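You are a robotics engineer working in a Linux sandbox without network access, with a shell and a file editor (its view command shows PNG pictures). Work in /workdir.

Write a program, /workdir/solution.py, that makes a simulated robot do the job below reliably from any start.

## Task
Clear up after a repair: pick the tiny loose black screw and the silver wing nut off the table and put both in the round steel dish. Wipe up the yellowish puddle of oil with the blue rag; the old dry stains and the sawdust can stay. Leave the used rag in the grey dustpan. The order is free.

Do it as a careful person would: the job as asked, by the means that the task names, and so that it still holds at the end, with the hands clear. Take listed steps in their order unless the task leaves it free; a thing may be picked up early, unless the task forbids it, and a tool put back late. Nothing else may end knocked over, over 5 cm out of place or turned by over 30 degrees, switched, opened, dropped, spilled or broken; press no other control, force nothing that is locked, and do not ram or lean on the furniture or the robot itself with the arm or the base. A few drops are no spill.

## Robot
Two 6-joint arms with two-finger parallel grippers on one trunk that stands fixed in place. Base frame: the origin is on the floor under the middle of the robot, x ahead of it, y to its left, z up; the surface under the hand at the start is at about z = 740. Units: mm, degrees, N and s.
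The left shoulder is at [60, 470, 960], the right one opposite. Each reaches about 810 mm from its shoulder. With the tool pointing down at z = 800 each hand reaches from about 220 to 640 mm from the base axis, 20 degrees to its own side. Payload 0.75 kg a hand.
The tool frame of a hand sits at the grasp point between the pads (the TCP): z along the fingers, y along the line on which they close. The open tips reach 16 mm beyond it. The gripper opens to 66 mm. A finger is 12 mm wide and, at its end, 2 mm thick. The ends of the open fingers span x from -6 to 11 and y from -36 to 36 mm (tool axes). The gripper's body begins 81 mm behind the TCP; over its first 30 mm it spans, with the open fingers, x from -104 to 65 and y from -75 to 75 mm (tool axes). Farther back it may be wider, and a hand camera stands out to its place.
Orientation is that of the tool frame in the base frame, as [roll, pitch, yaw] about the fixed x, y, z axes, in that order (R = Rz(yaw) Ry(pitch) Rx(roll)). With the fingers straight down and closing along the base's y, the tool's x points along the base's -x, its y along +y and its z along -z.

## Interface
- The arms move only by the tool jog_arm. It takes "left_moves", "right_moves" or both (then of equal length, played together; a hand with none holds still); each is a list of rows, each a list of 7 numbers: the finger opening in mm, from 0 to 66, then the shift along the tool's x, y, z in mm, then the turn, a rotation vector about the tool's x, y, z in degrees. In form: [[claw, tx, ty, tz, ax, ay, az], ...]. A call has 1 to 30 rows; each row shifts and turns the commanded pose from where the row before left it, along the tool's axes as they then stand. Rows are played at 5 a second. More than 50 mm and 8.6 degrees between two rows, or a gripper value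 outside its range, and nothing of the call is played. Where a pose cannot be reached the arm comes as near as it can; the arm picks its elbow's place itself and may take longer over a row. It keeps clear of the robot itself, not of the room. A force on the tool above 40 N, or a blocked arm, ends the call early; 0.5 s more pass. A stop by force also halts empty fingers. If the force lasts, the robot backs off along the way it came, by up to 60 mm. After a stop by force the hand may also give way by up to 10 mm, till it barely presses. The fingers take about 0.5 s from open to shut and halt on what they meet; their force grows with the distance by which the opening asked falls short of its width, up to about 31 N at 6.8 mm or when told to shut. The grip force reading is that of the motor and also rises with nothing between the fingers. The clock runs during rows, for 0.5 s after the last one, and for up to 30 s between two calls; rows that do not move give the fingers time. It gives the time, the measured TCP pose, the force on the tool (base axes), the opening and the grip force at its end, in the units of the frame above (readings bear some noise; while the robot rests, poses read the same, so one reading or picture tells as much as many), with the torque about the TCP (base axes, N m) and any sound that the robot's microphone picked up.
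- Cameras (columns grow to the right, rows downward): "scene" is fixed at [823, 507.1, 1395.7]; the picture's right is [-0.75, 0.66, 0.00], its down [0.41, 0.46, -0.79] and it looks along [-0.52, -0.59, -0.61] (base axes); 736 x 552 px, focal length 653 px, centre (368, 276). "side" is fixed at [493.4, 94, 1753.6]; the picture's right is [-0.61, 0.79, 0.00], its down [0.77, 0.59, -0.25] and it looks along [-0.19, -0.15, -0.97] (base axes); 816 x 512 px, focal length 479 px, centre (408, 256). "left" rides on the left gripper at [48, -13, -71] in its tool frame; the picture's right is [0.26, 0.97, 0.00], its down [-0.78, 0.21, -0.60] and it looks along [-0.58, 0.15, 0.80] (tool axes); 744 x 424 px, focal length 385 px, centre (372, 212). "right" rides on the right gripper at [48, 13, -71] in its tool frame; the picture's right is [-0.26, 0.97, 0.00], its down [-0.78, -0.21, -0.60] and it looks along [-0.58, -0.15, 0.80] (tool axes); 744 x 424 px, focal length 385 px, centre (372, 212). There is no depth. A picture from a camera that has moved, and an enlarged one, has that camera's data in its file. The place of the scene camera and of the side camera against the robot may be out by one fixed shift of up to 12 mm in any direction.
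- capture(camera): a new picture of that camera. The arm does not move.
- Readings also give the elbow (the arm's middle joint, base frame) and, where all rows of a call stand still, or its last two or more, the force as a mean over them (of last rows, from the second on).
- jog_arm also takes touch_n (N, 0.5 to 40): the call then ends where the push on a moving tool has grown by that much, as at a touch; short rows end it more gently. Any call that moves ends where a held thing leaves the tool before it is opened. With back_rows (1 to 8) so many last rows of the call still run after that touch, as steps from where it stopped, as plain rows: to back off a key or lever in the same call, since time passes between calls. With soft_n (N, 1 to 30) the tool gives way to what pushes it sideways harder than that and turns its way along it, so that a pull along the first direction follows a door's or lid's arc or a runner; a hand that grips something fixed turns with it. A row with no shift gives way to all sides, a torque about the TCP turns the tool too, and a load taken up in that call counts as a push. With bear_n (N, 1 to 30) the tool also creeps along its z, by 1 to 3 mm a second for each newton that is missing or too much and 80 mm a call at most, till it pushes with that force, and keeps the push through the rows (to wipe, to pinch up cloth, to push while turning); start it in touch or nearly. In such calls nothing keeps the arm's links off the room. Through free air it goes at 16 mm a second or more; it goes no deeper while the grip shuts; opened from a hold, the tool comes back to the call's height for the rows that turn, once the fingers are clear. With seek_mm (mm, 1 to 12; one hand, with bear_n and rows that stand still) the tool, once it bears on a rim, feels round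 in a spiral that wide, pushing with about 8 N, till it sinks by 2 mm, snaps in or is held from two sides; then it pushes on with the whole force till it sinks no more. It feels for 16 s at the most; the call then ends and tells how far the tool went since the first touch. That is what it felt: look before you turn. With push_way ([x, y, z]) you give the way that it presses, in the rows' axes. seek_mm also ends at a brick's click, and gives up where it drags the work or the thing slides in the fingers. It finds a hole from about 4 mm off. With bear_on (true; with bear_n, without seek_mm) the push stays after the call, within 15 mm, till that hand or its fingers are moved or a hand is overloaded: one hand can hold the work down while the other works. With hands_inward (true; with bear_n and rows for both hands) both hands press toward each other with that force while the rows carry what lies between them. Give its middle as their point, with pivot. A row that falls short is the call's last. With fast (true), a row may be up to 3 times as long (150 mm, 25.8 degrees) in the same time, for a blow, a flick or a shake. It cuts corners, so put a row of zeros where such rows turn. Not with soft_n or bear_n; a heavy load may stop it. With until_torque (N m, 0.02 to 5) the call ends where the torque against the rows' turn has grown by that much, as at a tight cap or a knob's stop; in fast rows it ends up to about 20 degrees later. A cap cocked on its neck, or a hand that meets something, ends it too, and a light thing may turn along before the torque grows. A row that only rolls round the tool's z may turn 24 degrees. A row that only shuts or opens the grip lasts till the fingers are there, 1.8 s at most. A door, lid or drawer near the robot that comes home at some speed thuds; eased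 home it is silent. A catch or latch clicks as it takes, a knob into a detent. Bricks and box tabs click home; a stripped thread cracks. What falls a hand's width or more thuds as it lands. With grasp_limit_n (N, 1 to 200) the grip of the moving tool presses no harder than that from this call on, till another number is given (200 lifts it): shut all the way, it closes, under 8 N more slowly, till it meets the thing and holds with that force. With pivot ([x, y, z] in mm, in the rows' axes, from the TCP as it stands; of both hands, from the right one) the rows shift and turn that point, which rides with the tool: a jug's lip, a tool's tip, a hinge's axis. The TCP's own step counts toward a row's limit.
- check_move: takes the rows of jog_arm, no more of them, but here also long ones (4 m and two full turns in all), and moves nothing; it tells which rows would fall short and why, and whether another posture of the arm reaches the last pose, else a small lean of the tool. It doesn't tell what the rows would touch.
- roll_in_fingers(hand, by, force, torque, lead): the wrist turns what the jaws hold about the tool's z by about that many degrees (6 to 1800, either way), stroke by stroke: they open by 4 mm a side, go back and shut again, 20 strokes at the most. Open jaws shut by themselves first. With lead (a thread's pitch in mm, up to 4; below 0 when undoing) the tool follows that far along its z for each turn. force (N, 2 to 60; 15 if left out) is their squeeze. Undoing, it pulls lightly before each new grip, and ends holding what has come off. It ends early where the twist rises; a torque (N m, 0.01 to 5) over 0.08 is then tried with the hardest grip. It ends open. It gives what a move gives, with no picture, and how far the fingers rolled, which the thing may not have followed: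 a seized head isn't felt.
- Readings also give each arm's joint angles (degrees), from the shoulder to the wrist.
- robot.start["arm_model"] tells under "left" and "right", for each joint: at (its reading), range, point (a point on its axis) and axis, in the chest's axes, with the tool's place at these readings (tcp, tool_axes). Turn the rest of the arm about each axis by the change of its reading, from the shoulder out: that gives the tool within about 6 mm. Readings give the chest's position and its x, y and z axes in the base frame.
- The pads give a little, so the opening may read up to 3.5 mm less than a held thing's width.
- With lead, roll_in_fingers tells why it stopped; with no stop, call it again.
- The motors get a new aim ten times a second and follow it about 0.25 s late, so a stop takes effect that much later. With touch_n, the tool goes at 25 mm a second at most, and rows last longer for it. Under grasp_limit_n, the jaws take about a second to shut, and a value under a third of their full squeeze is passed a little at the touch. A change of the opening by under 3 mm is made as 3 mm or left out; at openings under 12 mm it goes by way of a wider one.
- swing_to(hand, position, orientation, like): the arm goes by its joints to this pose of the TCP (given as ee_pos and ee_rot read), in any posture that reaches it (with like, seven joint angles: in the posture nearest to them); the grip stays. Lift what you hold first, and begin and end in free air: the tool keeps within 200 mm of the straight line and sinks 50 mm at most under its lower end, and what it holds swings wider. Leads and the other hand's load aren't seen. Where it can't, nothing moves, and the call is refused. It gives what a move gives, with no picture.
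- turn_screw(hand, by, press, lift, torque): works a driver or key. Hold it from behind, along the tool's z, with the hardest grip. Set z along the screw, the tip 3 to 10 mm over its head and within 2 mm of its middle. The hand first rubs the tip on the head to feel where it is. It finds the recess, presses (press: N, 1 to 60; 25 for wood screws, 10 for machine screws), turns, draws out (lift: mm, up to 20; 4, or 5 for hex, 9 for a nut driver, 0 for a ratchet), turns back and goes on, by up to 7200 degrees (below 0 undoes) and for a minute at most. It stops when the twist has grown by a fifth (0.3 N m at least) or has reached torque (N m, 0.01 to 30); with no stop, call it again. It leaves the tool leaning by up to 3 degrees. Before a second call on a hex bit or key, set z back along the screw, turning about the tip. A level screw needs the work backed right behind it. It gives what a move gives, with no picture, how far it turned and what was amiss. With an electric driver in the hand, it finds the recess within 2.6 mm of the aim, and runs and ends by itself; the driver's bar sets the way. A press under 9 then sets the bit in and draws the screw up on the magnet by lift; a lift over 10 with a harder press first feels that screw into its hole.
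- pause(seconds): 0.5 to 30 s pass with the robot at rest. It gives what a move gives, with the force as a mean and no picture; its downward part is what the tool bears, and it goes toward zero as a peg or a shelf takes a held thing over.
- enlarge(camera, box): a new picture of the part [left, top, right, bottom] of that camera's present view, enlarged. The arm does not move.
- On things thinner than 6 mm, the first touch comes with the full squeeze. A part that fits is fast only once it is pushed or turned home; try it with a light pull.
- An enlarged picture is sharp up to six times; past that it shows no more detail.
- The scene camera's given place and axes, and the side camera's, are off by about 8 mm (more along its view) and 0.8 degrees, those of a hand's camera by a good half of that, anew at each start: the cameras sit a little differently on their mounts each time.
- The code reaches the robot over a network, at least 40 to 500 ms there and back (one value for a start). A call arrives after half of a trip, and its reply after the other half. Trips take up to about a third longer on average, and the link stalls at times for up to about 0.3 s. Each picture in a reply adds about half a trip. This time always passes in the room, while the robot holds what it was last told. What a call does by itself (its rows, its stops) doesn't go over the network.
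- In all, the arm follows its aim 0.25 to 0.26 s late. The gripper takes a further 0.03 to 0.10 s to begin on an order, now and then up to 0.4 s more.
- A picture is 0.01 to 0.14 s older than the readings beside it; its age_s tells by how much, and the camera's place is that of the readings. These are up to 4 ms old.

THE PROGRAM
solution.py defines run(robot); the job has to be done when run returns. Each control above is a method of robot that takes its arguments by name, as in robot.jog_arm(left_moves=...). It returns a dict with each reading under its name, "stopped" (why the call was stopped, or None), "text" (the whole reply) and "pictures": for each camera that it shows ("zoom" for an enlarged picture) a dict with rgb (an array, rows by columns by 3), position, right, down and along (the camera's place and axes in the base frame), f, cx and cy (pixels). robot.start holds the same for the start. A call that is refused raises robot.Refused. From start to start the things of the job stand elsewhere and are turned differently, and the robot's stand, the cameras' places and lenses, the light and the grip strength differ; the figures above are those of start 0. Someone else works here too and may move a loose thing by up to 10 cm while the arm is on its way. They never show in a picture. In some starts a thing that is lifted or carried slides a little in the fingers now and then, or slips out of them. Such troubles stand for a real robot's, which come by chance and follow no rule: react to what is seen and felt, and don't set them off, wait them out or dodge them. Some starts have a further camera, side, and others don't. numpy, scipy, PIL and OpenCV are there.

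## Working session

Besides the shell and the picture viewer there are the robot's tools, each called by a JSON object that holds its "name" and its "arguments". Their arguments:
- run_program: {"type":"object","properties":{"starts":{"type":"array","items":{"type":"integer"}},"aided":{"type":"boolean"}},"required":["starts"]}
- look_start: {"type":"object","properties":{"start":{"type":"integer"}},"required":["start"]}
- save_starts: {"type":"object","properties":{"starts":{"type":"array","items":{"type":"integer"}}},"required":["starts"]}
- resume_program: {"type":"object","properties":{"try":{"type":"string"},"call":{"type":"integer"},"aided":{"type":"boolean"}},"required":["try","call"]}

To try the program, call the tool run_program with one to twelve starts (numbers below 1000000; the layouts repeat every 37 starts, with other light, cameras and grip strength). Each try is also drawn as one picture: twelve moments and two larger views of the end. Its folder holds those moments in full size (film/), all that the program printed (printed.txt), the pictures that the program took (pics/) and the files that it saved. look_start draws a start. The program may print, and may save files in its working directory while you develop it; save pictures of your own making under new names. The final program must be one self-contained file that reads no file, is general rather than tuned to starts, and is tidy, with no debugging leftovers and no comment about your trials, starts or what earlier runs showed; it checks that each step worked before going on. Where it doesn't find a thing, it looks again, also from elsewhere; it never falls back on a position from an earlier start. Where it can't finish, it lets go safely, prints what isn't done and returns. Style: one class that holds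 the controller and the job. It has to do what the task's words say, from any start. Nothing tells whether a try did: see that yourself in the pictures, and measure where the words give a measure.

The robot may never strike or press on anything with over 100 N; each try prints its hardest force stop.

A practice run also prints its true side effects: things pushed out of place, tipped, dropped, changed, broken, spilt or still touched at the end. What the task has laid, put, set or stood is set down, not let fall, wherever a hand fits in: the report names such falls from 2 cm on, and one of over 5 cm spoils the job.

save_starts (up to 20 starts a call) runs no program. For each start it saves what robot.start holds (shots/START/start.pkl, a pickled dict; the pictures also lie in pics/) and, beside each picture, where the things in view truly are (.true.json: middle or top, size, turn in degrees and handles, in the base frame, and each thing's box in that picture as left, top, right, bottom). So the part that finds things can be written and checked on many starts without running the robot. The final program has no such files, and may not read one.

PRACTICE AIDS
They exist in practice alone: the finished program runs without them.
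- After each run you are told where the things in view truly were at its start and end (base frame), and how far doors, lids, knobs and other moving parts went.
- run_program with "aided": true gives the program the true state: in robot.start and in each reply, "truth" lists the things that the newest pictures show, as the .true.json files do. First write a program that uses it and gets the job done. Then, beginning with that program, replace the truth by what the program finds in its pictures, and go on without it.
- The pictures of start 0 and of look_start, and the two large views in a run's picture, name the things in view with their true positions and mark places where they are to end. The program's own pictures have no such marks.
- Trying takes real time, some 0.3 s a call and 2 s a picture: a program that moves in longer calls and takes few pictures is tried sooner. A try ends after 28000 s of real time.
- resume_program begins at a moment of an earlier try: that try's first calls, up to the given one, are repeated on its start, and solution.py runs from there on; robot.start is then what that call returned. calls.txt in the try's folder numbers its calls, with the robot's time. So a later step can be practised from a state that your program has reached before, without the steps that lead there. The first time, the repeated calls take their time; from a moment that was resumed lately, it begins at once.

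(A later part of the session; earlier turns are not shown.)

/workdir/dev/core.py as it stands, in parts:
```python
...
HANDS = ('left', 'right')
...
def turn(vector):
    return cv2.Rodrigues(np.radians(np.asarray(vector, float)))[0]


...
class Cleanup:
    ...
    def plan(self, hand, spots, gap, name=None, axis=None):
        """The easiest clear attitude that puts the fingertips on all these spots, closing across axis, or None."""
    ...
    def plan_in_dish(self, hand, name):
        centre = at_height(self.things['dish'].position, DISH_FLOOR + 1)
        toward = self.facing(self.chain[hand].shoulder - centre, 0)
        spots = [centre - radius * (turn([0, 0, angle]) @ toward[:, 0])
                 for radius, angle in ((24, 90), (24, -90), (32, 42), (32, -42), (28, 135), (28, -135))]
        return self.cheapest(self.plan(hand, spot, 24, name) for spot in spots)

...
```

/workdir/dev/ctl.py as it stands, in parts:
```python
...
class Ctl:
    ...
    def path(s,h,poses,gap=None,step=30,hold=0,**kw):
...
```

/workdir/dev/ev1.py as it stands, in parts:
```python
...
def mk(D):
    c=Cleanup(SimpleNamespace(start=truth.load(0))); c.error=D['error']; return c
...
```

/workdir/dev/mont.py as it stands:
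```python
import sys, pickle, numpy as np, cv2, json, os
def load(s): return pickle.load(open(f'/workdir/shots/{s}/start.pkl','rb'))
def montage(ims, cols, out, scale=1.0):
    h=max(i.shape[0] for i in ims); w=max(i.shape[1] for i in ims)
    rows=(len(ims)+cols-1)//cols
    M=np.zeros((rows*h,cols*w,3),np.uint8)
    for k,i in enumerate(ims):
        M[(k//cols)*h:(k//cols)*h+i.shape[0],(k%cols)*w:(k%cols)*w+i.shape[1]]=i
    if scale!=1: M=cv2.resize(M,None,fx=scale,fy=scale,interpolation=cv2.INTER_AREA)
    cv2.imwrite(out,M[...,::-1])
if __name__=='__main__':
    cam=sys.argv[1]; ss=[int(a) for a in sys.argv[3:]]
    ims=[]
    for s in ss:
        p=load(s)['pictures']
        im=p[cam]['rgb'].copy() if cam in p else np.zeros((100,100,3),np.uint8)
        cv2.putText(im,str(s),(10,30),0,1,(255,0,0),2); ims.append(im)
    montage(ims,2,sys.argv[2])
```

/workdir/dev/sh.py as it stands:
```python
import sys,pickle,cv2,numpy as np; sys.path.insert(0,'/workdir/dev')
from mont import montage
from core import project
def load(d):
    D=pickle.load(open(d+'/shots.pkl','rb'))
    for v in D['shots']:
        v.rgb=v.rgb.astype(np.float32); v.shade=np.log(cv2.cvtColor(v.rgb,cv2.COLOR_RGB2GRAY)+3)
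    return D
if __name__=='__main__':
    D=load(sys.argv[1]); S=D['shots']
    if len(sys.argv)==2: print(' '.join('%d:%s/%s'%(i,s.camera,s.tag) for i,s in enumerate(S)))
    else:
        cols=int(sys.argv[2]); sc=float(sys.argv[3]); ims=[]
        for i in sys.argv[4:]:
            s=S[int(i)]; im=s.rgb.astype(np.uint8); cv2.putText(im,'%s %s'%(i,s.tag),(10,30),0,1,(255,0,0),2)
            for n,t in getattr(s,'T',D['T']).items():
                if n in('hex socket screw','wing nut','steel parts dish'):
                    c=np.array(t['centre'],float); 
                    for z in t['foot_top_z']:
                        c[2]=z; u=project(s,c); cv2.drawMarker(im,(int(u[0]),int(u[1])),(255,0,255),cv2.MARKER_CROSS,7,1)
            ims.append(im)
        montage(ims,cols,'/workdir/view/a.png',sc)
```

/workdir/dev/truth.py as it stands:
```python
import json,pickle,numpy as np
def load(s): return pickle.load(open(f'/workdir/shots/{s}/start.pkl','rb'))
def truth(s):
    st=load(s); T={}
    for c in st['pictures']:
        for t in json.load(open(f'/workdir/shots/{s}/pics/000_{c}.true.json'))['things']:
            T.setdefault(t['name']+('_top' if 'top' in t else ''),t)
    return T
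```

{"name": "run_program", "arguments": {"starts": [4,29,14], "aided": true}}

```text
start 4: the program ran to its end; ended at 649 s after 512 calls; force stops 1, the hardest at 40 N; side effects: none; picture: runs/014_start4/film.png
truly, at the start (base frame, mm): hex socket screw middle [398.0, -139.0, 748.0], turned 177.0 degrees; steel parts dish middle [627.0, 67.0, 761.0], turned -77.0 degrees; wing nut middle [451.0, -78.0, 750.0], turned -151.0 degrees; shop rag middle [597.0, 287.0, 751.0], its own corners [[625.0, 314.0, 741.0], [697.0, 254.0, 741.0], [606.0, 178.0, 765.0], [480.0, 330.0, 741.0]], 54% lying open; dustpan top [321.0, 342.0, 745.0], turned 90.0 degrees; dustpan middle [321.0, 304.0, 772.0], turned 90.0 degrees; lid middle [550.0, 520.0, 899.0], turned -90.0 degrees; nine-volt battery middle [650.0, -100.0, 764.0], turned -76.0 degrees; nine-volt battery middle [660.0, -50.0, 764.0], turned -111.0 degrees; multimeter dial middle [636.0, -240.0, 779.0], turned to -60.0 degrees (shut -60.0, open 60.0); multimeter middle [650.0, -240.0, 757.0], turned -90.0 degrees; paint tin middle [550.0, 520.0, 818.0], turned -90.0 degrees
truly, at the end (base frame, mm): hex socket screw middle [398.0, -139.0, 748.0], turned 177.0 degrees; steel parts dish middle [627.0, 67.0, 761.0], turned -77.0 degrees; wing nut middle [286.0, -39.0, 750.0], turned 0.0 degrees; shop rag middle [332.0, 356.0, 755.0], its own corners [[325.0, 388.0, 745.0], [336.0, 338.0, 745.0], [338.0, 332.0, 744.0], [271.0, 361.0, 746.0]], 26% lying open; dustpan top [321.0, 342.0, 745.0], turned 90.0 degrees; lid middle [550.0, 520.0, 899.0], turned -90.0 degrees; dustpan middle [321.0, 304.0, 772.0], turned 90.0 degrees; paint tin middle [550.0, 520.0, 818.0], turned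 -90.0 degrees
truly, parts that move: multimeter dial turns from -60 (shut) to 60 (open) degrees: -60 at the start, -60 to -60 on the way, -60 at the end; degreaser bottle trigger turns from 0 (shut) to 20 (open) degrees: -0 at the start, -0 to -0 on the way, -0 at the end
Not done: the wing nut is not in the dish; the screw is not in the dish.

start 29: the program ran to its end; ended at 413 s after 247 calls; force stops 2, the hardest at 61 N; side effects: parts dish was pushed out of place; picture: runs/014_start29/film.png
truly, at the start (base frame, mm): hex socket screw middle [215.0, -324.0, 748.0], turned -163.0 degrees; steel parts dish middle [618.0, -94.0, 761.0], turned -1.0 degrees; wing nut middle [507.0, -97.0, 750.0], turned -19.0 degrees; shop rag middle [597.0, 137.0, 751.0], its own corners [[625.0, 164.0, 741.0], [697.0, 104.0, 741.0], [606.0, 28.0, 765.0], [479.0, 180.0, 741.0]], 54% lying open; dustpan top [330.0, 240.0, 745.0], turned 90.0 degrees; dustpan middle [330.0, 202.0, 772.0], turned 90.0 degrees; lid middle [550.0, 370.0, 899.0], turned -90.0 degrees; paint tin middle [550.0, 370.0, 818.0], turned -90.0 degrees; nine-volt battery middle [650.0, -250.0, 764.0], turned -76.0 degrees; nine-volt battery middle [660.0, -200.0, 764.0], turned -111.0 degrees; multimeter dial middle [636.0, -390.0, 779.0], turned to -60.0 degrees (shut -60.0, open 60.0); multimeter middle [650.0, -390.0, 757.0], turned -90.0 degrees
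truly, at the end (base frame, mm): hex socket screw middle [624.0, -66.0, 758.0], turned -55.0 degrees; steel parts dish middle [660.0, -81.0, 761.0], turned -39.0 degrees; wing nut middle [663.0, -111.0, 764.0], turned 15.0 degrees; shop rag middle [331.0, 245.0, 758.0], its own corners [[322.0, 240.0, 751.0], [352.0, 239.0, 745.0], [323.0, 177.0, 748.0], [281.0, 278.0, 745.0]], 21% lying open; dustpan top [330.0, 240.0, 745.0], turned 90.0 degrees; lid middle [550.0, 370.0, 899.0], turned -90.0 degrees; paint tin middle [550.0, 370.0, 818.0], turned -90.0 degrees; dustpan middle [330.0, 202.0, 772.0], turned 90.0 degrees
truly, parts that move: multimeter dial turns from -60 (shut) to 60 (open) degrees: -60 at the start, -60 to -60 on the way, -60 at the end; degreaser bottle trigger turns from 0 (shut) to 20 (open) degrees: -0 at the start, -0 to -0 on the way, -0 at the end
Done.

start 14: the program ran to its end; ended at 433 s after 325 calls; force stops 2, the hardest at 40 N; side effects: none; picture: runs/014_start14/film.png
truly, at the start (base frame, mm): hex socket screw middle [229.0, -139.0, 748.0], turned -20.0 degrees; steel parts dish middle [459.0, -109.0, 761.0], turned -87.0 degrees; wing nut middle [352.0, -78.0, 750.0], turned -138.0 degrees; shop rag middle [597.0, 237.0, 751.0], its own corners [[625.0, 264.0, 741.0], [697.0, 204.0, 741.0], [606.0, 128.0, 765.0], [480.0, 280.0, 741.0]], 54% lying open; dustpan top [320.0, 404.0, 745.0], turned -94.0 degrees; dustpan middle [323.0, 442.0, 772.0], turned -94.0 degrees; lid middle [550.0, 470.0, 899.0], turned -90.0 degrees; paint tin middle [550.0, 470.0, 818.0], turned -90.0 degrees; nine-volt battery middle [660.0, -100.0, 764.0], turned -111.0 degrees; nine-volt battery middle [650.0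, -150.0, 764.0], turned -76.0 degrees; multimeter dial middle [636.0, -290.0, 779.0], turned to -60.0 degrees (shut -60.0, open 60.0)
truly, at the end (base frame, mm): hex socket screw middle [464.0, -80.0, 762.0], turned 32.0 degrees; steel parts dish middle [459.0, -109.0, 761.0], turned -87.0 degrees; wing nut middle [471.0, -131.0, 764.0], turned -134.0 degrees; shop rag middle [333.0, 384.0, 757.0], its own corners [[325.0, 374.0, 745.0], [314.0, 422.0, 752.0], [377.0, 398.0, 745.0], [368.0, 330.0, 746.0]], 21% lying open; dustpan top [320.0, 404.0, 745.0], turned -94.0 degrees; lid middle [551.0, 470.0, 899.0], turned -91.0 degrees; dustpan middle [323.0, 442.0, 772.0], turned -94.0 degrees; paint tin middle [551.0, 470.0, 818.0], turned -91.0 degrees
truly, parts that move: multimeter dial turns from -60 (shut) to 60 (open) degrees: -60 at the start, -60 to -60 on the way, -60 at the end; degreaser bottle trigger turns from 0 (shut) to 20 (open) degrees: -0 at the start, -0 to -0 on the way, -0 at the end
Done.
```

```bash
cd /workdir; cut -c1-190 runs/014_start29/log.txt | sed -n 1,110p
```

```text
  8.3 > tour []
links 85 [1544, 1577, 177, 604, 960, 493, 656, 442, 652, 1231, 981, 518, 839, 926] res 0.63
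left [-0.18 -0.57  0.83 -0.46 -0.43  3.36  0.92  0.14  0.12  0.04  0.54  0.04] [ 3.4  -2.68 -4.22] [221. 214. 207.]
right [ 0.48  0.16 -0.09 -1.01 -1.81  0.49 -2.36 -2.56  2.53  0.14  0.27 -0.08] [ 1.23 -3.77 -5.5 ] [195. 200. 203.]
scene [ 0.86 -0.03  0.38  2.61  6.69 -2.01] None [170. 174. 174.]
side [ 0.67 -0.11  0.1  -2.63  6.53 -4.56] None [179. 179. 177.]
   fit dish v0.. n14 -> [628. -93. 740.] yaw 0 rest 0 score 0.63 next [0.3, 0.25, 0.24] | err [10.  1.]
   fit dustpan v0.. n14 -> [334. 242. 740.] yaw 90 rest 0 score 0.42 next [0.25, 0.15, 0.14] | err [4. 2.]
   fit wing nut v0.. n14 -> [514. -96. 740.] yaw 159 rest 0 score 0.49 next [0.22, 0.29, 0.28] | err [7. 1.]
   ex 14sc 0.50 r0 [7. 1.] | 15si 0.53 r0 [7. 0.] | 16le 0.53 r0 [ 9. -1.] | 17ri 0.38 r0 [8. 0.] | confirm wing nut [514. -96. 740.] True
   fit screw v0.. n14 -> [ 221. -324.  740.] yaw 0 rest 0 score 0.64 next [0.33, 0.41, 0.27] | err [ 6. -0.]
   ex 18sc 0.56 r2 [-0.  3.] | 19si 0.68 r0 [ 7. -0.] | 20le 0.28 r0 [9. 1.] | 21ri 0.57 r0 [ 4. -2.] | confirm screw [ 221. -324.  740.] True
   rag v0.. (array([589., 134., 750.]), 25083, 0.0) [597. 137. 751.]
   oil v0.. (900, array([ 326., -101.,  740.]))
 95.8 > pick_part ['right', 'wing nut']
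104.9 right -> [515. -97. 836.] err [-0.2  1.3  2.9] lean 3 F [4.4, 4.2, 5.1] gap 30.0 
106.9 right -> [515. -97. 788.] err [-0.1  0.4 -0.6] lean 3 F [0.9, 1.4, 3.9] gap 30.0 
   ex 22ri 0.55 r0 [ 9. -3.]
109.0 right -> [ 515. -100.  784.] err [ 0.3 -2.9 -4.6] lean 2 F [-23.6, -19.3, 2.1] gap 30.0 
110.5 right -> [ 515. -100.  761.] err [ 0.5 -0.2 -0.4] lean 3 F [7.1, 5.7, 3.0] gap 30.0 
   ex 23ri 0.48 r0 [ 9. -4.]
112.5 right -> [ 515. -101.  754.] err [0.4 1.  4. ] lean 3 F [10.3, 7.4, 9.8] gap 30.5 
114.0 right grip 0 -> 11.6/33.3 [ 516.7 -100.6  758.3]
115.8 right -> [ 515. -101.  781.] err [0.  1.6 5.9] lean 3 F [24.3, 19.5, -6.4] gap 11.6 
115.8 > put_in_dish ['right', 'wing nut']
119.6 right -> [ 636. -116.  810.] err [0.8 1.8 3.8] lean 31 F [-24.8, -13.9, 4.2] gap 11.6 
   fit dish v24.. n3 -> [626. -93. 740.] yaw 0 rest 0 score 0.58 next [] | err [8. 1.]
125.4 right -> [ 636. -116.  783.] err [-0.8 -1.3 -0.7] lean 30 F [-0.8, 1.5, 5.1] gap 11.6 
   fit dish v27.. n3 -> [628. -93. 740.] yaw 0 rest 0 score 0.54 next [] | err [10.  1.]
128.5 right -> [ 636. -116.  773.] err [ 1.7 -1.   3.1] lean 30 F [-24.7, -15.2, 6.7] gap 11.6 
130.8 right grip 24 -> 23.4/0.1 [ 640.1 -118.8  777.1]
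130.8 > let_go ['right', 'wing nut']
132.5 right -> [ 640. -119.  822.] err [-1.3 -2.  -2.8] lean 30 F [-3.1, -0.8, -7.7] gap 23.5 
   fit dish v30.. n4 -> [626. -93. 740.] yaw 0 rest 0 score 0.63 next [] | err [8. 1.]
140.4 > find ['wing nut']
   ex 34sc 0.49 r0 [7. 1.] | 35si 0.59 r0 [7. 0.] | 36le 0.46 r0 [10.  1.] | 37ri 0.49 r0 [ 8. -0.] | confirm wing nut [ 643. -114.  754.] True
140.4 > pick_part ['right', 'screw']
150.7 right -> [ 224. -326.  837.] err [-1.   0.8  1. ] lean 18 F [2.5, 3.5, 6.5] gap 29.5 
152.6 right -> [ 224. -326.  789.] err [0.4 0.4 0.3] lean 18 F [4.0, 2.0, 6.4] gap 29.5 
   ex 38ri 0.63 r0 [ 8. -5.]
154.5 right -> [ 225. -329.  785.] err [ 0.7  0.3 -0. ] lean 15 F [9.5, 5.2, -7.3] gap 29.5 
156.2 right -> [ 225. -329.  762.] err [-0.9 -0.6 -1.8] lean 15 F [2.9, -1.2, 7.5] gap 29.5 
   ex 39ri 0.42 r1 [-2.  2.]
158.2 right -> [ 216. -323.  762.] err [ 1.2 -1.  -1.1] lean 15 F [9.6, 4.9, -8.1] gap 29.5 
   ex 40ri 0.53 r1 [-5.  5.]
159.9 right -> [ 213. -320.  762.] err [-0.1 -0.4  0.3] lean 15 F [10.3, 4.6, -8.9] gap 29.5 
   ex 41ri 0.44 r2 [-3.  3.]
161.9 right -> [ 215. -322.  755.] err [2.  3.2 3.6] lean 15 F [-15.4, -11.5, 31.0] gap 30.5 
   !! jog_arm stopped in row 1 (right hand): the force on the tool passed its limit at 61 N (the readings are from after the stop); the commanded pose is now the measured one
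163.1 right grip 0 -> 25.6/0.0 [ 216.9 -319.8  758.4]
164.7 right -> [ 215. -322.  782.] err [-5.8 -5.2  5.6] lean 16 F [6.7, 6.6, -10.4] gap 0.0 
164.7 > let_go ['right', 'screw']
167.0 right grip 30 -> 30.0/0.1 [ 208.8 -327.   787.8]
168.8 right -> [ 209. -327.  833.] err [-1.1 -0.7  4.1] lean 16 F [-2.8, -0.7, -11.6] gap 30.0 
   fit dish v42.. n4 -> [628. -92. 740.] yaw 0 rest 0 score 0.61 next [] | err [10.  2.]
174.8 > find ['screw']
   ex 46sc 0.02 r2 [-177.  135.] | 47si 0.06 r2 [-185.  117.] | 48le 0.05 r2 [-183.  137.] | 49ri 0.02 r2 [-186.  117.] | confirm screw [ 212. -321.  740.] False
   fit screw v50.. n4 -> [ 184. -223.  740.] yaw 0 rest 1 score 0.26 next [0.19, 0.18, 0.17] | err [-201.  220.]
   ex 54sc 0.28 r2 [-199.  220.] | 55si 0.13 r2 [-198.  220.] | 56le 0.13 r2 [-197.  215.] | 57ri 0.27 r2 [-201.  222.] | confirm screw [ 184. -223.  740.] False
   ex 58sc 0.07 r2 [-196.  119.] | 59si 0.12 r2 [-198.  114.] | 60le 0.12 r2 [-196.  110.] | 61ri 0.26 r2 [-201.  117.] | confirm screw [ 184. -332.  740.] False
   ex 62sc 0.07 r2 [-195.   66.] | 63si 0.13 r2 [-198.   73.] | 64le 0.09 r2 [-196.   80.] | 65ri 0.22 r2 [-203.   81.] | confirm screw [ 182. -370.  740.] False
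   ex 66sc 0.07 r2 [-195.   81.] | 67si 0.13 r2 [-198.   75.] | 68le 0.08 r2 [-196.   82.] | 69ri 0.21 r2 [-201.   82.] | confirm screw [ 182. -368.  740.] False
200.3 > tour []
   fit screw v70.. n14 -> [ 393. -447.  740.] yaw 280 rest 2 score 0.58 next [0.36, 0.33, 0.27] | err [ 8. -4.]
   ex 84sc 0.43 r2 [ 8. -4.] | 85si 0.55 r2 [ 8. -4.] | 86le 0.30 r2 [11.  5.] | 87ri 0.52 r2 [ 9. -5.] | confirm screw [ 393. -447.  740.] True
260.0 > pick_part ['right', 'screw']
267.9 right -> [ 394. -447.  836.] err [-3.6 -3.1  2.8] lean 0 F [2.4, 0.6, 5.5] gap 30.0 
269.9 right -> [ 394. -447.  788.] err [-2.4 -2.8  1. ] lean 0 F [3.4, -0.5, 5.4] gap 30.0 
   ex 88ri 0.54 r2 [  5. -10.]
271.8 right -> [ 390. -453.  784.] err [-1.9 -4.1 -0. ] lean 0 F [1.6, 1.8, 3.7] gap 30.0 
273.6 right -> [ 390. -453.  761.] err [-5.7 -4.  -1.2] lean 0 F [4.2, -0.9, 5.8] gap 30.0 
   ex 89ri 0.49 r2 [  5. -10.]
275.4 right -> [ 390. -453.  761.] err [-6.2 -2.9 -2.4] lean 1 F [-1.1, -4.4, 9.0] gap 29.8 
   ex 90ri 0.50 r2 [  5. -11.]
277.4 right -> [ 390. -454.  761.] err [-6.  -2.7 -2.5] lean 1 F [-6.1, -5.4, 7.2] gap 29.7 
   ex 91ri 0.50 r2 [  5. -11.]
279.5 right -> [ 390. -454.  752.] err [-4.9 -2.6  6.2] lean 0 F [-21.0, -9.4, 29.7] gap 28.3 
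   !! jog_arm stopped in row 1 (right hand): the force on the tool passed its limit at 40 N (the readings are from after the stop); the commanded pose is now the measured one
280.7 right grip 0 -> 16.1/0.1 [ 389.3 -455.   758.5]
283.4 right -> [ 390. -454.  781.] err [ 4.2  1.3 13.7] lean 2 F [-1.9, -1.3, 1.3] gap 7.2 FAILED
283.4 > put_in_dish ['right', 'screw']
289.6 right -> [610. -77. 810.] err [-8.2 16.5 -2.7] lean 31 F [-3.1, -3.4, 0.6] gap 7.2 FAILED
291.1 right -> [610. -77. 810.] err [5.2 1.  3.1] lean 31 F [4.9, 3.9, -8.1] gap 7.2 
   fit dish v92.. n3 -> [670. -79. 740.] yaw 0 rest 0 score 0.57 next [] | err [10.  2.]
   MOVED dish
296.5 right -> [633. -78. 810.] err [  2.   -0.1 -10.3] lean 36 F [6.3, 5.3, 4.3] gap 7.2 
   fit dish v95.. n3 -> [670. -77. 740.] yaw 0 rest 0 score 0.54 next [] | err [10.  4.]
299.7 right -> [633. -78. 783.] err [-3.9  5.9 -3.6] lean 36 F [8.3, 3.8, 5.2] gap 7.2 
   fit dish v98.. n3 -> [670. -79. 740.] yaw 0 rest 0 score 0.51 next [] | err [10.  2.]
302.8 right -> [633. -78. 773.] err [-2.7  6.   5.5] lean 37 F [-22.5, -13.8, 10.5] gap 7.2 
305.2 right grip 24 -> 24.1/0.1 [630.7 -71.3 778.2]
305.2 > let_go ['right', 'screw']
307.1 right -> [631. -71. 823.] err [2.2 1.2 3.2] lean 37 F [19.8, 13.2, -7.1] gap 24.1 
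   fit dish v101.. n4 -> [670. -79. 740.] yaw 0 rest 0 score 0.62 next [] | err [10.  2.]
315.1 > find ['screw']
   ex 105sc 0.21 r0 [ 6. -8.] | 106si 0.51 r2 [11.  1.] | 107le 0.12 r2 [27. -8.] | 108ri 0.59 r2 [12. -1.] | confirm screw [636. -68. 754.] True
315.1 > pick_rag []
325.0 left -> [588. 136. 819.] err [ 0.3 -6.5  6. ] lean 13 F [2.7, -2.4, 4.6] gap 50.0 
326.7 left -> [588. 136. 784.] err [ 1.8 -1.4  4.4] lean 13 F [-15.2, 8.8, 4.1] gap 50.0 
   rag v109.. (array([596., 133., 750.]), 24129, 0.0) [597. 137. 751.]
332.3 left -> [588. 136. 759.] err [2.4 0.3 2.8] lean 12 F [-16.0, 9.6, 4.3] gap 50.0 
338.5 left grip 0 -> 2.6/7.6 [590.7 135.  761.2]
340.8 left -> [588. 136. 859.] err [ 2.  -1.7  1.4] lean 12 F [3.0, -1.9, -8.6] gap 2.6 
340.8 > wipe ['left']
349.6 left -> [324. -96. 772.] err [-1.3 -2.3  3.8] lean 27 F [-7.5, 17.6, 4.6] gap 2.5 
370.5 left -> [331. -52. 754.] err [ 3.1 -4.2  8.8] lean 28 F [9.2, -17.2, -7.7] gap 2.5 
   oil v113.. (0, '')
376.8 > put_in_dustpan ['left']
   fit dustpan v116.. n3 -> [336. 240. 740.] yaw 90 rest 0 score 0.40 next [] | err [6. 0.]
391.0 left -> [334. 242. 774.] err [ 1.5 -4.1  2.7] lean 1 F [1.3, -0.6, 6.1] gap 2.4 
```

```bash
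cd /workdir; export OMP_NUM_THREADS=1 OPENBLAS_NUM_THREADS=1; python dev/sh.py runs/014_start29 4 0.5 38 39 40 41 18 20 88 89; cut -c1-170 runs/014_start4/log.txt | grep -v "fit dish v[0-9]*.. n[34]" | sed -n 1,75p
```

```text
  7.6 > tour []
links 87 [1332, 1611, 257, 764, 1058, 495, 586, 474, 741, 1424, 1230, 549, 982, 1355] res 0.56
left [ 0.35  0.32  0.57 -0.6   0.23 -2.09  0.34  4.19  4.21 -0.72  0.18  0.03] [-1.82  0.28 -5.93] [176. 165. 154.]
right [ 0.42  0.12  0.24 -0.76  1.34  2.85  1.15 -2.87  2.37  0.02  0.56  0.03] [-4.57 -2.    6.78] [201. 196. 186.]
scene [ -0.63  -0.53  -1.09  -2.08  -1.8  -10.84] None [182. 180. 169.]
side [-0.03 -0.28  0.4  -4.46 -1.88  3.39] None [170. 164. 157.]
   fit dish v0.. n14 -> [624.  68. 740.] yaw 0 rest 0 score 0.50 next [0.27, 0.25, 0.19] | err [-3.  1.]
   fit dustpan v0.. n14 -> [318. 344. 740.] yaw 90 rest 0 score 0.46 next [0.2, 0.12] | err [-3.  2.]
   fit wing nut v0.. n14 -> [448. -78. 740.] yaw 27 rest 0 score 0.48 next [0.34, 0.34, 0.23] | err [-4.  0.]
   ex 14sc 0.39 r0 [-4.  0.] | 15si 0.37 r0 [-4. -0.] | 16le 0.39 r0 [-3.  2.] | 17ri 0.47 r0 [-4.  1.] | confirm wing nut [448. -78. 740.] True
   fit screw v0.. n14 -> [ 394. -139.  740.] yaw 0 rest 0 score 0.61 next [0.29, 0.29, 0.29] | err [-4.  0.]
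   ex 18sc 0.56 r2 [-11.   3.] | 19si 0.62 r0 [-4. -0.] | 20le 0.45 r2 [-3. -8.] | 21ri 0.62 r2 [-2.  7.] | confirm screw [ 394. -139.  740.] True
   rag v0.. (array([579., 283., 750.]), 24354, 0.0) [597. 287. 751.]
   oil v0.. (948, array([316.,  48., 740.]))
 77.5 > pick_part ['left', 'wing nut']
 83.4 left -> [444. -73. 839.] err [-1.  -0.7 -1.7] lean 27 F [5.3, -5.9, 5.6] gap 30.0 
 84.8 left -> [444. -73. 791.] err [-1.4  0.2 -0.7] lean 27 F [4.2, -7.7, 5.3] gap 30.0 
   ex 22le 0.15 r1 [-48. -41.]
 84.8 > let_go ['left', 'wing nut']
 86.3 left -> [443. -73. 835.] err [-0.7  1.3 -2. ] lean 27 F [3.4, -4.3, -7.9] gap 30.0 
 95.2 > find ['wing nut']
   ex 27sc 0.03 r1 [-58. -70.] | 28si 0.03 r1 [-55. -66.] | 29le 0.04 r1 [-51. -57.] | 30ri 0.02 r1 [-61. -41.] | confirm wing nut [447. -78. 740.] False
   fit wing nut v31.. n4 -> [500. -21. 740.] yaw 27 rest 0 score 0.49 next [0.21, 0.19, 0.17] | err [-4.  0.]
   ex 35sc 0.40 r0 [-4.  1.] | 36si 0.41 r0 [-3.  0.] | 37le 0.48 r0 [-3.  2.] | 38ri 0.40 r0 [-3.  0.] | confirm wing nut [500. -21. 740.] True
102.7 > pick_part ['left', 'wing nut']
108.2 left -> [498. -17. 839.] err [-2.3 -2.3 -0.7] lean 24 F [4.5, -5.6, 5.4] gap 30.0 
109.6 left -> [498. -17. 791.] err [-0.9 -0.7 -0.5] lean 24 F [5.2, -6.6, 4.7] gap 30.0 
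   ex 39le 0.42 r0 [-3.  4.]
110.5 left -> [499. -14. 787.] err [-1.  -0.8  1.7] lean 21 F [-23.5, 24.9, 2.7] gap 30.0 
112.0 left -> [499. -14. 764.] err [ 4.6 -4.   6.4] lean 23 F [-2.3, 2.1, 4.4] gap 30.0 
   ex 40le 0.47 r0 [-3.  4.]
113.1 left -> [498. -14. 764.] err [ 0.5  0.4 -2.2] lean 21 F [5.8, -4.9, 4.7] gap 28.9 
   ex 41le 0.44 r0 [-3.  3.]
114.2 left -> [499. -15. 757.] err [ 1.7 -3.3  5. ] lean 22 F [-24.6, 28.7, 8.4] gap 30.0 
   !! jog_arm stopped in row 1 (left hand): the force on the tool passed its limit at 40 N (the readings are from after the stop); the commanded pose is now the measured 
115.0 left grip 0 -> 6.1/0.0 [500.8 -19.  760.6]
116.2 left -> [499. -15. 784.] err [-0.   2.7  5.1] lean 20 F [7.7, -8.9, -8.1] gap 0.0 
116.2 > let_go ['left', 'wing nut']
117.4 left grip 30 -> 30.0/0.1 [498.8 -11.4 789.3]
118.8 left -> [499. -11. 834.] err [ 3.4 -0.7  7.4] lean 21 F [-2.7, 2.8, -9.3] gap 30.0 
127.1 > find ['wing nut']
   ex 46sc 0.16 r0 [-2. 16.] | 47si 0.20 r1 [-4. 18.] | 48le 0.31 r0 [-5.  5.] | 49ri 0.19 r1 [-1.  6.] | confirm wing nut [501. -18. 740.] False
   fit wing nut v50.. n4 -> [510. -38. 740.] yaw 33 rest 0 score 0.48 next [0.18, 0.2, 0.2] | err [-4.  1.]
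   ex 54sc 0.41 r0 [-5.  1.] | 55si 0.43 r0 [-4.  1.] | 56le 0.46 r0 [-4.  3.] | 57ri 0.35 r0 [-4. -1.] | confirm wing nut [510. -38. 740.] True
129.7 > pick_part ['left', 'wing nut']
137.5 left -> [507. -33. 839.] err [ 1.2 -0.2  7.4] lean 30 F [5.3, -5.4, 6.2] gap 30.0 
139.3 left -> [507. -33. 791.] err [-1.8  0.9  0.5] lean 30 F [-5.9, 6.6, 4.5] gap 30.0 
   ex 58le 0.51 r0 [-5.  4.]
140.2 left -> [506. -31. 787.] err [ 0.2 -3.   2.2] lean 27 F [-22.5, 25.9, 3.6] gap 30.0 
141.6 left -> [506. -31. 764.] err [-2.7 -0.9  0.8] lean 27 F [4.8, -6.1, 4.9] gap 30.0 
   ex 59le 0.47 r0 [-4.  5.]
142.5 left -> [506. -31. 764.] err [-2.3 -1.  -1.5] lean 27 F [-19.0, 19.8, 6.6] gap 30.0 
   ex 60le 0.43 r0 [-4.  4.]
143.4 left -> [507. -31. 764.] err [-0.1  0.2 -1.7] lean 27 F [-22.2, 23.5, 5.3] gap 30.0 
   ex 61le 0.45 r0 [-4.  5.]
144.5 left -> [507. -31. 755.] err [ 2.1 -1.2  7.5] lean 27 F [-23.5, 26.6, 10.0] gap 30.0 
145.6 left grip 0 -> 0.0/24.9 [508.8 -31.3 757.9]
145.6 > let_go ['left', 'wing nut']
146.8 left grip 30 -> 29.3/0.0 [509.8 -33.8 762.3]
148.4 left -> [510. -34. 807.] err [ 1.3 -0.4  3.9] lean 29 F [-3.0, 4.1, -8.7] gap 30.0 
156.9 > find ['wing nut']
   ex 66sc 0.18 r1 [-19.   8.] | 67si 0.14 r1 [-24.   9.] | 68le 0.13 r1 [-24.  14.] | 69ri 0.16 r1 [-17.  26.] | confirm wing nut [510. -34. 740.] False
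   fit wing nut v70.. n4 -> [540. -58. 740.] yaw 150 rest 0 score 0.45 next [0.21, 0.21, 0.2] | err [-3.  0.]
   ex 74sc 0.36 r0 [-3.  1.] | 75si 0.49 r0 [-3.  0.] | 76le 0.45 r0 [-5.  3.] | 77ri 0.43 r0 [-4.  0.] | confirm wing nut [540. -58. 740.] True
162.7 > pick_part ['right', 'wing nut']
167.7 right -> [537. -58. 838.] err [-0.7 -0.7  0.3] lean 15 F [3.6, 3.3, 4.7] gap 30.0 
169.3 right -> [537. -58. 790.] err [-1.7  0.2 -1.7] lean 15 F [3.6, 2.5, 4.7] gap 30.0 
   ex 78ri 0.54 r0 [-3. -3.]
170.4 right -> [537. -62. 786.] err [-1.4  1.1  0. ] lean 15 F [-22.5, -21.7, 3.0] gap 30.0 
171.8 right -> [537. -62. 763.] err [-1.5 -1.3 -1.8] lean 15 F [-15.4, -13.6, 5.0] gap 30.0 
   ex 79ri 0.54 r0 [-2. -4.]
173.1 right -> [539. -62. 752.] err [0.3 3.3 9.1] lean 15 F [-25.5, -21.9, 12.8] gap 30.8 
174.3 right grip 0 -> 11.8/33.0 [540.6 -57.9 759.6]
175.7 right -> [539. -62. 783.] err [1.  0.3 5.3] lean 15 F [17.7, 17.4, -7.1] gap 11.8 
175.7 > put_in_dish ['right', 'wing nut']
```

View /workdir/view/a.png

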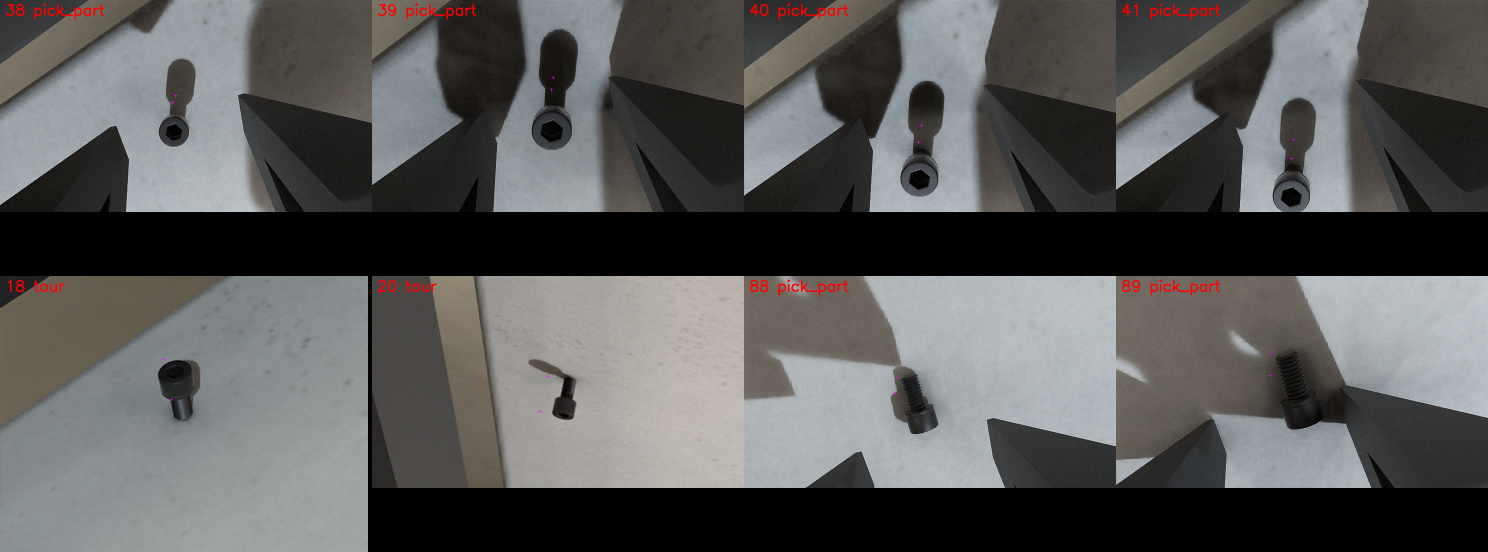

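```bash
cd /workdir; export OMP_NUM_THREADS=1 OPENBLAS_NUM_THREADS=1; python dev/sh.py runs/014_start4 3 0.6 39 40 41 58 61 79; cut -c1-170 runs/014_start4/log.txt | grep -v "fit dish v[0-9]*.. n[34]" | sed -n 76,130p
```

```text
175.7 > hand_over ['right', 'wing nut']
179.8 right -> [280. -20. 810.] err [-1.8  5.5  5.1] lean 1 F [8.9, 17.1, -6.6] gap 11.8 
181.4 right -> [280. -20. 757.] err [-0.5  0.6  3.4] lean 0 F [-2.9, -5.1, 8.4] gap 11.8 
182.6 right grip 24 -> 23.6/0.1 [280.5 -18.8 758.1]
182.6 > let_go ['right', 'wing nut']
183.9 right -> [280. -19. 803.] err [ 0.6 -0.9 -0. ] lean 0 F [-0.7, -2.3, -8.4] gap 23.6 
192.5 > find ['wing nut']
   ex 84sc 0.40 r0 [-4.  0.] | 85si 0.36 r0 [-5.  0.] | 86le 0.35 r0 [-5. -1.] | 87ri 0.38 r0 [-5.  1.] | confirm wing nut [280. -19. 740.] True
196.7 > pick_part ['right', 'wing nut']
202.1 right -> [279. -20. 836.] err [0.4 1.3 6.6] lean 1 F [2.9, 3.7, 5.7] gap 30.0 
203.7 right -> [279. -20. 788.] err [-1.1 -0.4  1.3] lean 0 F [0.1, 0.1, 4.8] gap 30.0 
   ex 88ri 0.46 r0 [-5.  0.]
204.7 right -> [279. -21. 784.] err [0.6 1.1 0.9] lean 0 F [3.2, 4.4, 5.6] gap 30.0 
206.1 right -> [279. -21. 761.] err [-0.6  0.9  0.7] lean 0 F [3.4, 3.6, 4.6] gap 30.0 
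   ex 89ri 0.45 r0 [-4.  1.]
207.4 right -> [280. -20. 750.] err [-0.4  1.1  7.7] lean 0 F [-11.5, -20.1, 16.2] gap 30.0 
208.5 right grip 0 -> 11.4/32.9 [281.1 -17.7 757.8]
209.7 right -> [280. -20. 781.] err [2.6 0.7 2.3] lean 0 F [8.4, 16.7, -6.8] gap 11.4 
209.7 > put_in_dish ['right', 'wing nut']
209.7 > hand_over ['right', 'wing nut']
211.3 right -> [280. -20. 810.] err [ 0.4 -0.4  1.8] lean 0 F [0.2, 0.7, -7.9] gap 11.4 
212.8 right -> [280. -20. 757.] err [-2.1 -0.4  0.9] lean 0 F [-0.7, -1.4, 10.1] gap 11.4 
213.8 right grip 24 -> 24.3/0.1 [275.  -19.2 757.8]
213.8 > let_go ['right', 'wing nut']
215.2 right -> [275. -19. 803.] err [-1.3  1.   0.3] lean 1 F [1.1, 0.1, -8.1] gap 24.3 
224.6 > find ['wing nut']
   ex 94sc 0.37 r0 [-6.  1.] | 95si 0.36 r0 [-5.  0.] | 96le 0.35 r0 [-5. -1.] | 97ri 0.37 r0 [-5.  1.] | confirm wing nut [278. -20. 740.] True
228.8 > pick_part ['right', 'wing nut']
234.2 right -> [276. -22. 836.] err [-0.8  0.1  3.8] lean 0 F [2.1, 2.7, 5.1] gap 30.0 
235.7 right -> [276. -22. 788.] err [-0.9  1.4  1.1] lean 1 F [2.1, 3.6, 5.5] gap 30.0 
   ex 98ri 0.49 r0 [-6.  1.]
237.0 right -> [276. -22. 784.] err [-0.3 -0.9 -1.6] lean 0 F [-2.7, -5.5, 4.0] gap 30.0 
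238.3 right -> [276. -22. 761.] err [-3.1  1.7  1.4] lean 1 F [1.8, 3.1, 5.4] gap 30.0 
   ex 99ri 0.47 r0 [-4.  0.]
239.4 right -> [278. -23. 761.] err [ 2.6 -1.2 -0.1] lean 0 F [1.1, 1.2, 5.6] gap 30.0 
   ex 100ri 0.49 r0 [-5.  1.]
240.7 right -> [277. -22. 750.] err [3.1 1.4 8. ] lean 0 F [-10.0, -23.4, 15.0] gap 29.6 
241.8 right grip 0 -> 11.4/32.9 [278.6 -17.9 757.7]
243.0 right -> [277. -22. 781.] err [-0.9 -0.8 -1.9] lean 0 F [8.0, 16.8, -8.1] gap 11.4 
243.0 > put_in_dish ['right', 'wing nut']
243.0 > hand_over ['right', 'wing nut']
244.5 right -> [280. -20. 810.] err [-1.4 -1.1 -2.1] lean 1 F [-7.9, -15.6, 0.5] gap 11.4 
246.1 right -> [280. -20. 757.] err [0.8 1.9 3.1] lean 1 F [1.9, 4.0, 5.1] gap 11.4 
247.3 right grip 24 -> 24.3/0.0 [280.6 -18.8 758.7]
247.3 > let_go ['right', 'wing nut']
248.6 right -> [281. -19. 804.] err [0.2 0.2 0. ] lean 0 F [0.1, 1.2, -8.3] gap 24.3 
258.0 > find ['wing nut']
   ex 105sc 0.39 r0 [-4.  0.] | 106si 0.36 r0 [-5.  0.] | 107le 0.34 r0 [-6. -2.] | 108ri 0.36 r0 [-5.  1.] | confirm wing nut [281. -18. 740.] True
262.2 > pick_part ['right', 'wing nut']
267.5 right -> [280. -22. 836.] err [-0.4  2.   4.1] lean 1 F [1.4, 3.3, 5.6] gap 30.0 
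269.1 right -> [280. -22. 788.] err [-2.3  1.3  0.9] lean 1 F [2.0, 4.1, 6.0] gap 30.0 
   ex 109ri 0.49 r0 [-5.  0.]
270.1 right -> [279. -22. 784.] err [ 0.2  1.3 -0.6] lean 0 F [-7.6, -16.2, 2.8] gap 30.0 
271.5 right -> [279. -22. 761.] err [-0.1  1.   0.7] lean 0 F [-0.7, 1.3, 5.3] gap 30.0 
   ex 110ri 0.43 r0 [-5.  0.]
```

View /workdir/view/a.png

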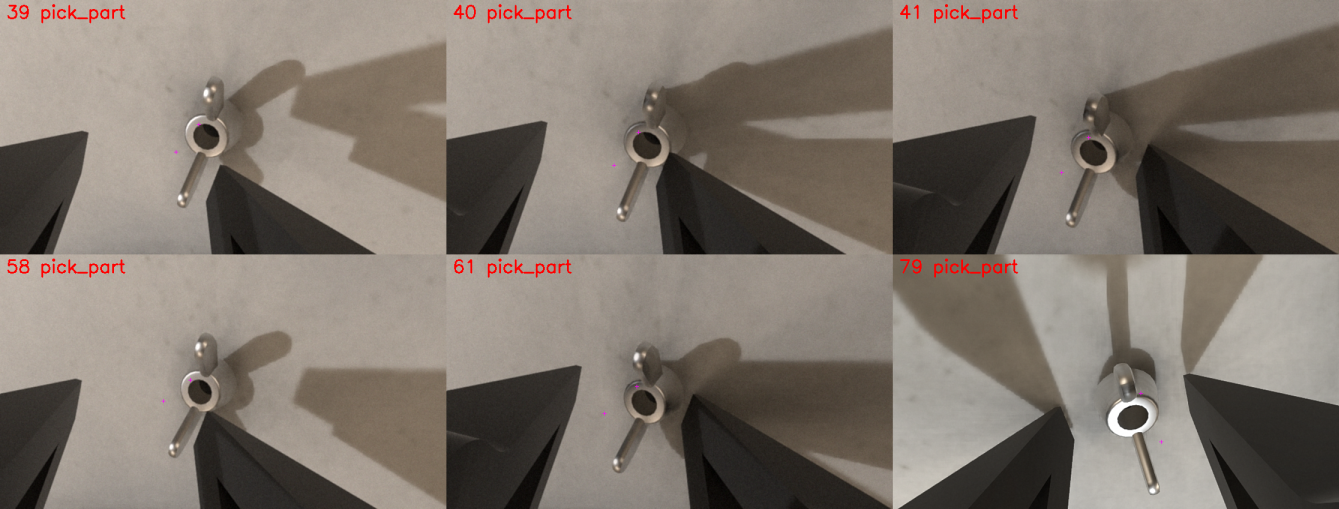

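```bash
cd /workdir; export OMP_NUM_THREADS=1 OPENBLAS_NUM_THREADS=1; python - <<'E'
import sys,time,pickle; sys.path.insert(0,'dev')
from ev1 import *
D=pickle.load(open('runs/014_start4/shots.pkl','rb')); c=mk(D); N=SimpleNamespace
c.things={'dish':N(position=np.array([624,68,740.])),'dustpan':N(position=np.array([318,344,740.]),yaw=90),'screw':N(position=np.array([394,-139,740.])),'wing nut':N(position=np.array([280,-19,740.]))}
print(c.chain['left'].limits.T)
for h in HANDS:
    for yaw in(0,60,120):
        p=c.plan(h,c.things['wing nut'].position,30,'wing nut',turn([0,0,yaw])[:,0]); print(h,yaw,p and (p.cost,np.degrees(np.arccos(-p.rotation[2,2])),p.rotation[2,1]))
    t=time.time(); p=c.plan_in_dish(h,'wing nut'); print('dish',p and (p.cost,p.position,np.degrees(np.arccos(-p.rotation[2,2]))),time.time()-t)
ch=c.chain['left']; print(ch.points, ch.tcp)
E
grep -n "> \|!!\|FAILED" runs/014_start4/log.txt | sed -n 28,70p | cut -c1-120; grep -B3 -A3 "!!" runs/014_start14/log.txt | cut -c1-150
```

```text
[[-175. -104.    2. -175. -105. -175.]
 [ 175.   70.  178.  175.  126.  175.]]
left 0 (np.float64(0.6016635453080286), np.float64(0.0), np.float64(0.0))
left 60 None
left 120 (np.float64(0.10166354530802771), np.float64(0.0), np.float64(0.0))
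dish (np.float64(4.108217489021443), array([632.8,  90.9, 772.7]), np.float64(33.00000000000001)) 0.13217520713806152
right 0 (np.float64(0.5488278233928294), np.float64(0.0), np.float64(0.0))
right 60 (np.float64(0.04882782339282936), np.float64(0.0), np.float64(0.0))
right 120 (np.float64(0.5256777951603542), np.float64(0.0), np.float64(0.0))
dish None 0.013079404830932617
[[  60.1  470.   911.9]
 [  60.1  470.   960. ]
 [ 172.8  314.3 1197.9]
 [ 289.5  153.2 1176.6]
 [ 347.8   72.7 1166. ]
 [ 346.7   73.9 1061.3]] [345.8  75.1 966.3]
43:127.1 > find ['wing nut']
45:   fit wing nut v50.. n4 -> [510. -38. 740.] yaw 33 rest 0 score 0.48 next [0.18, 0.2, 0.2] | err [-4.  1.]
47:129.7 > pick_part ['left', 'wing nut']
48:137.5 left -> [507. -33. 839.] err [ 1.2 -0.2  7.4] lean 30 F [5.3, -5.4, 6.2] gap 30.0 
49:139.3 left -> [507. -33. 791.] err [-1.8  0.9  0.5] lean 30 F [-5.9, 6.6, 4.5] gap 30.0 
51:140.2 left -> [506. -31. 787.] err [ 0.2 -3.   2.2] lean 27 F [-22.5, 25.9, 3.6] gap 30.0 
52:141.6 left -> [506. -31. 764.] err [-2.7 -0.9  0.8] lean 27 F [4.8, -6.1, 4.9] gap 30.0 
54:142.5 left -> [506. -31. 764.] err [-2.3 -1.  -1.5] lean 27 F [-19.0, 19.8, 6.6] gap 30.0 
56:143.4 left -> [507. -31. 764.] err [-0.1  0.2 -1.7] lean 27 F [-22.2, 23.5, 5.3] gap 30.0 
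58:144.5 left -> [507. -31. 755.] err [ 2.1 -1.2  7.5] lean 27 F [-23.5, 26.6, 10.0] gap 30.0 
59:145.6 left grip 0 -> 0.0/24.9 [508.8 -31.3 757.9]
60:145.6 > let_go ['left', 'wing nut']
61:146.8 left grip 30 -> 29.3/0.0 [509.8 -33.8 762.3]
62:148.4 left -> [510. -34. 807.] err [ 1.3 -0.4  3.9] lean 29 F [-3.0, 4.1, -8.7] gap 30.0 
63:   fit dish v62.. n4 -> [622.  69. 740.] yaw 0 rest 0 score 0.54 next [] | err [-5.  2.]
64:156.9 > find ['wing nut']
66:   fit wing nut v70.. n4 -> [540. -58. 740.] yaw 150 rest 0 score 0.45 next [0.21, 0.21, 0.2] | err [-3.  0.]
68:162.7 > pick_part ['right', 'wing nut']
69:167.7 right -> [537. -58. 838.] err [-0.7 -0.7  0.3] lean 15 F [3.6, 3.3, 4.7] gap 30.0 
70:169.3 right -> [537. -58. 790.] err [-1.7  0.2 -1.7] lean 15 F [3.6, 2.5, 4.7] gap 30.0 
72:170.4 right -> [537. -62. 786.] err [-1.4  1.1  0. ] lean 15 F [-22.5, -21.7, 3.0] gap 30.0 
73:171.8 right -> [537. -62. 763.] err [-1.5 -1.3 -1.8] lean 15 F [-15.4, -13.6, 5.0] gap 30.0 
75:173.1 right -> [539. -62. 752.] err [0.3 3.3 9.1] lean 15 F [-25.5, -21.9, 12.8] gap 30.8 
76:174.3 right grip 0 -> 11.8/33.0 [540.6 -57.9 759.6]
77:175.7 right -> [539. -62. 783.] err [1.  0.3 5.3] lean 15 F [17.7, 17.4, -7.1] gap 11.8 
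78:175.7 > put_in_dish ['right', 'wing nut']
79:175.7 > hand_over ['right', 'wing nut']
80:179.8 right -> [280. -20. 810.] err [-1.8  5.5  5.1] lean 1 F [8.9, 17.1, -6.6] gap 11.8 
81:181.4 right -> [280. -20. 757.] err [-0.5  0.6  3.4] lean 0 F [-2.9, -5.1, 8.4] gap 11.8 
82:182.6 right grip 24 -> 23.6/0.1 [280.5 -18.8 758.1]
83:182.6 > let_go ['right', 'wing nut']
84:183.9 right -> [280. -19. 803.] err [ 0.6 -0.9 -0. ] lean 0 F [-0.7, -2.3, -8.4] gap 23.6 
85:   fit dish v80.. n4 -> [626.  68. 740.] yaw 0 rest 0 score 0.53 next [] | err [-1.  1.]
86:192.5 > find ['wing nut']
88:196.7 > pick_part ['right', 'wing nut']
89:202.1 right -> [279. -20. 836.] err [0.4 1.3 6.6] lean 1 F [2.9, 3.7, 5.7] gap 30.0 
90:203.7 right -> [279. -20. 788.] err [-1.1 -0.4  1.3] lean 0 F [0.1, 0.1, 4.8] gap 30.0 
92:204.7 right -> [279. -21. 784.] err [0.6 1.1 0.9] lean 0 F [3.2, 4.4, 5.6] gap 30.0 
93:206.1 right -> [279. -21. 761.] err [-0.6  0.9  0.7] lean 0 F [3.4, 3.6, 4.6] gap 30.0 
95:207.4 right -> [280. -20. 750.] err [-0.4  1.1  7.7] lean 0 F [-11.5, -20.1, 16.2] gap 30.0 
96:208.5 right grip 0 -> 11.4/32.9 [281.1 -17.7 757.8]
97:209.7 right -> [280. -20. 781.] err [2.6 0.7 2.3] lean 0 F [8.4, 16.7, -6.8] gap 11.4 
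98:209.7 > put_in_dish ['right', 'wing nut']
132.3 right -> [ 233. -143.  762.] err [ 0.2 -0.1  0.2] lean 12 F [1.9, 3.9, 5.3] gap 30.0 
   ex 40ri 0.64 r0 [ 2. -4.]
133.7 right -> [ 233. -143.  755.] err [-0.5 -0.4  3.6] lean 12 F [-3.6, -6.9, 15.5] gap 29.2 
   !! jog_arm stopped in row 1 (right hand): the force on the tool passed its limit at 40 N (the readings are from after the stop); the commanded pose
134.7 right grip 0 -> 21.2/0.0 [ 232.8 -143.1  758.4]
136.0 right -> [ 233. -143.  782.] err [-0.1 -0.2  9. ] lean 12 F [1.5, 1.1, -10.2] gap 7.2 
136.0 > put_in_dish ['right', 'screw']
--
   ex 123si 0.09 r2 [ 149. -209.] | 124le 0.02 r2 [ 152. -209.] | 125ri 0.29 r2 [ 153. -213.] | confirm screw [ 612. -289.  740.] False
   ex 126sc 0.06 r2 [-173.  561.] | 127si 0.13 r0 [-172.  571.] | 128ri 0.02 r2 [-171.  559.] | confirm screw [294. 486. 744.] False
279.2 > pick_rag []
   !! jog_arm stopped in row 29 (left hand): the force on the tool passed its limit at 40 N (the readings are from after the stop); the commanded pose
288.0 left -> [584. 237. 818.] err [ -4.4 263.3 113.1] lean 27 F [-12.8, -2.3, -6.0] gap 50.0 FAILED
288.0 > let_go ['left', 'rag']
   fit dustpan v129.. n4 -> [318. 406. 740.] yaw 266 rest 0 score 0.43 next [] | err [-2.  2.]
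```

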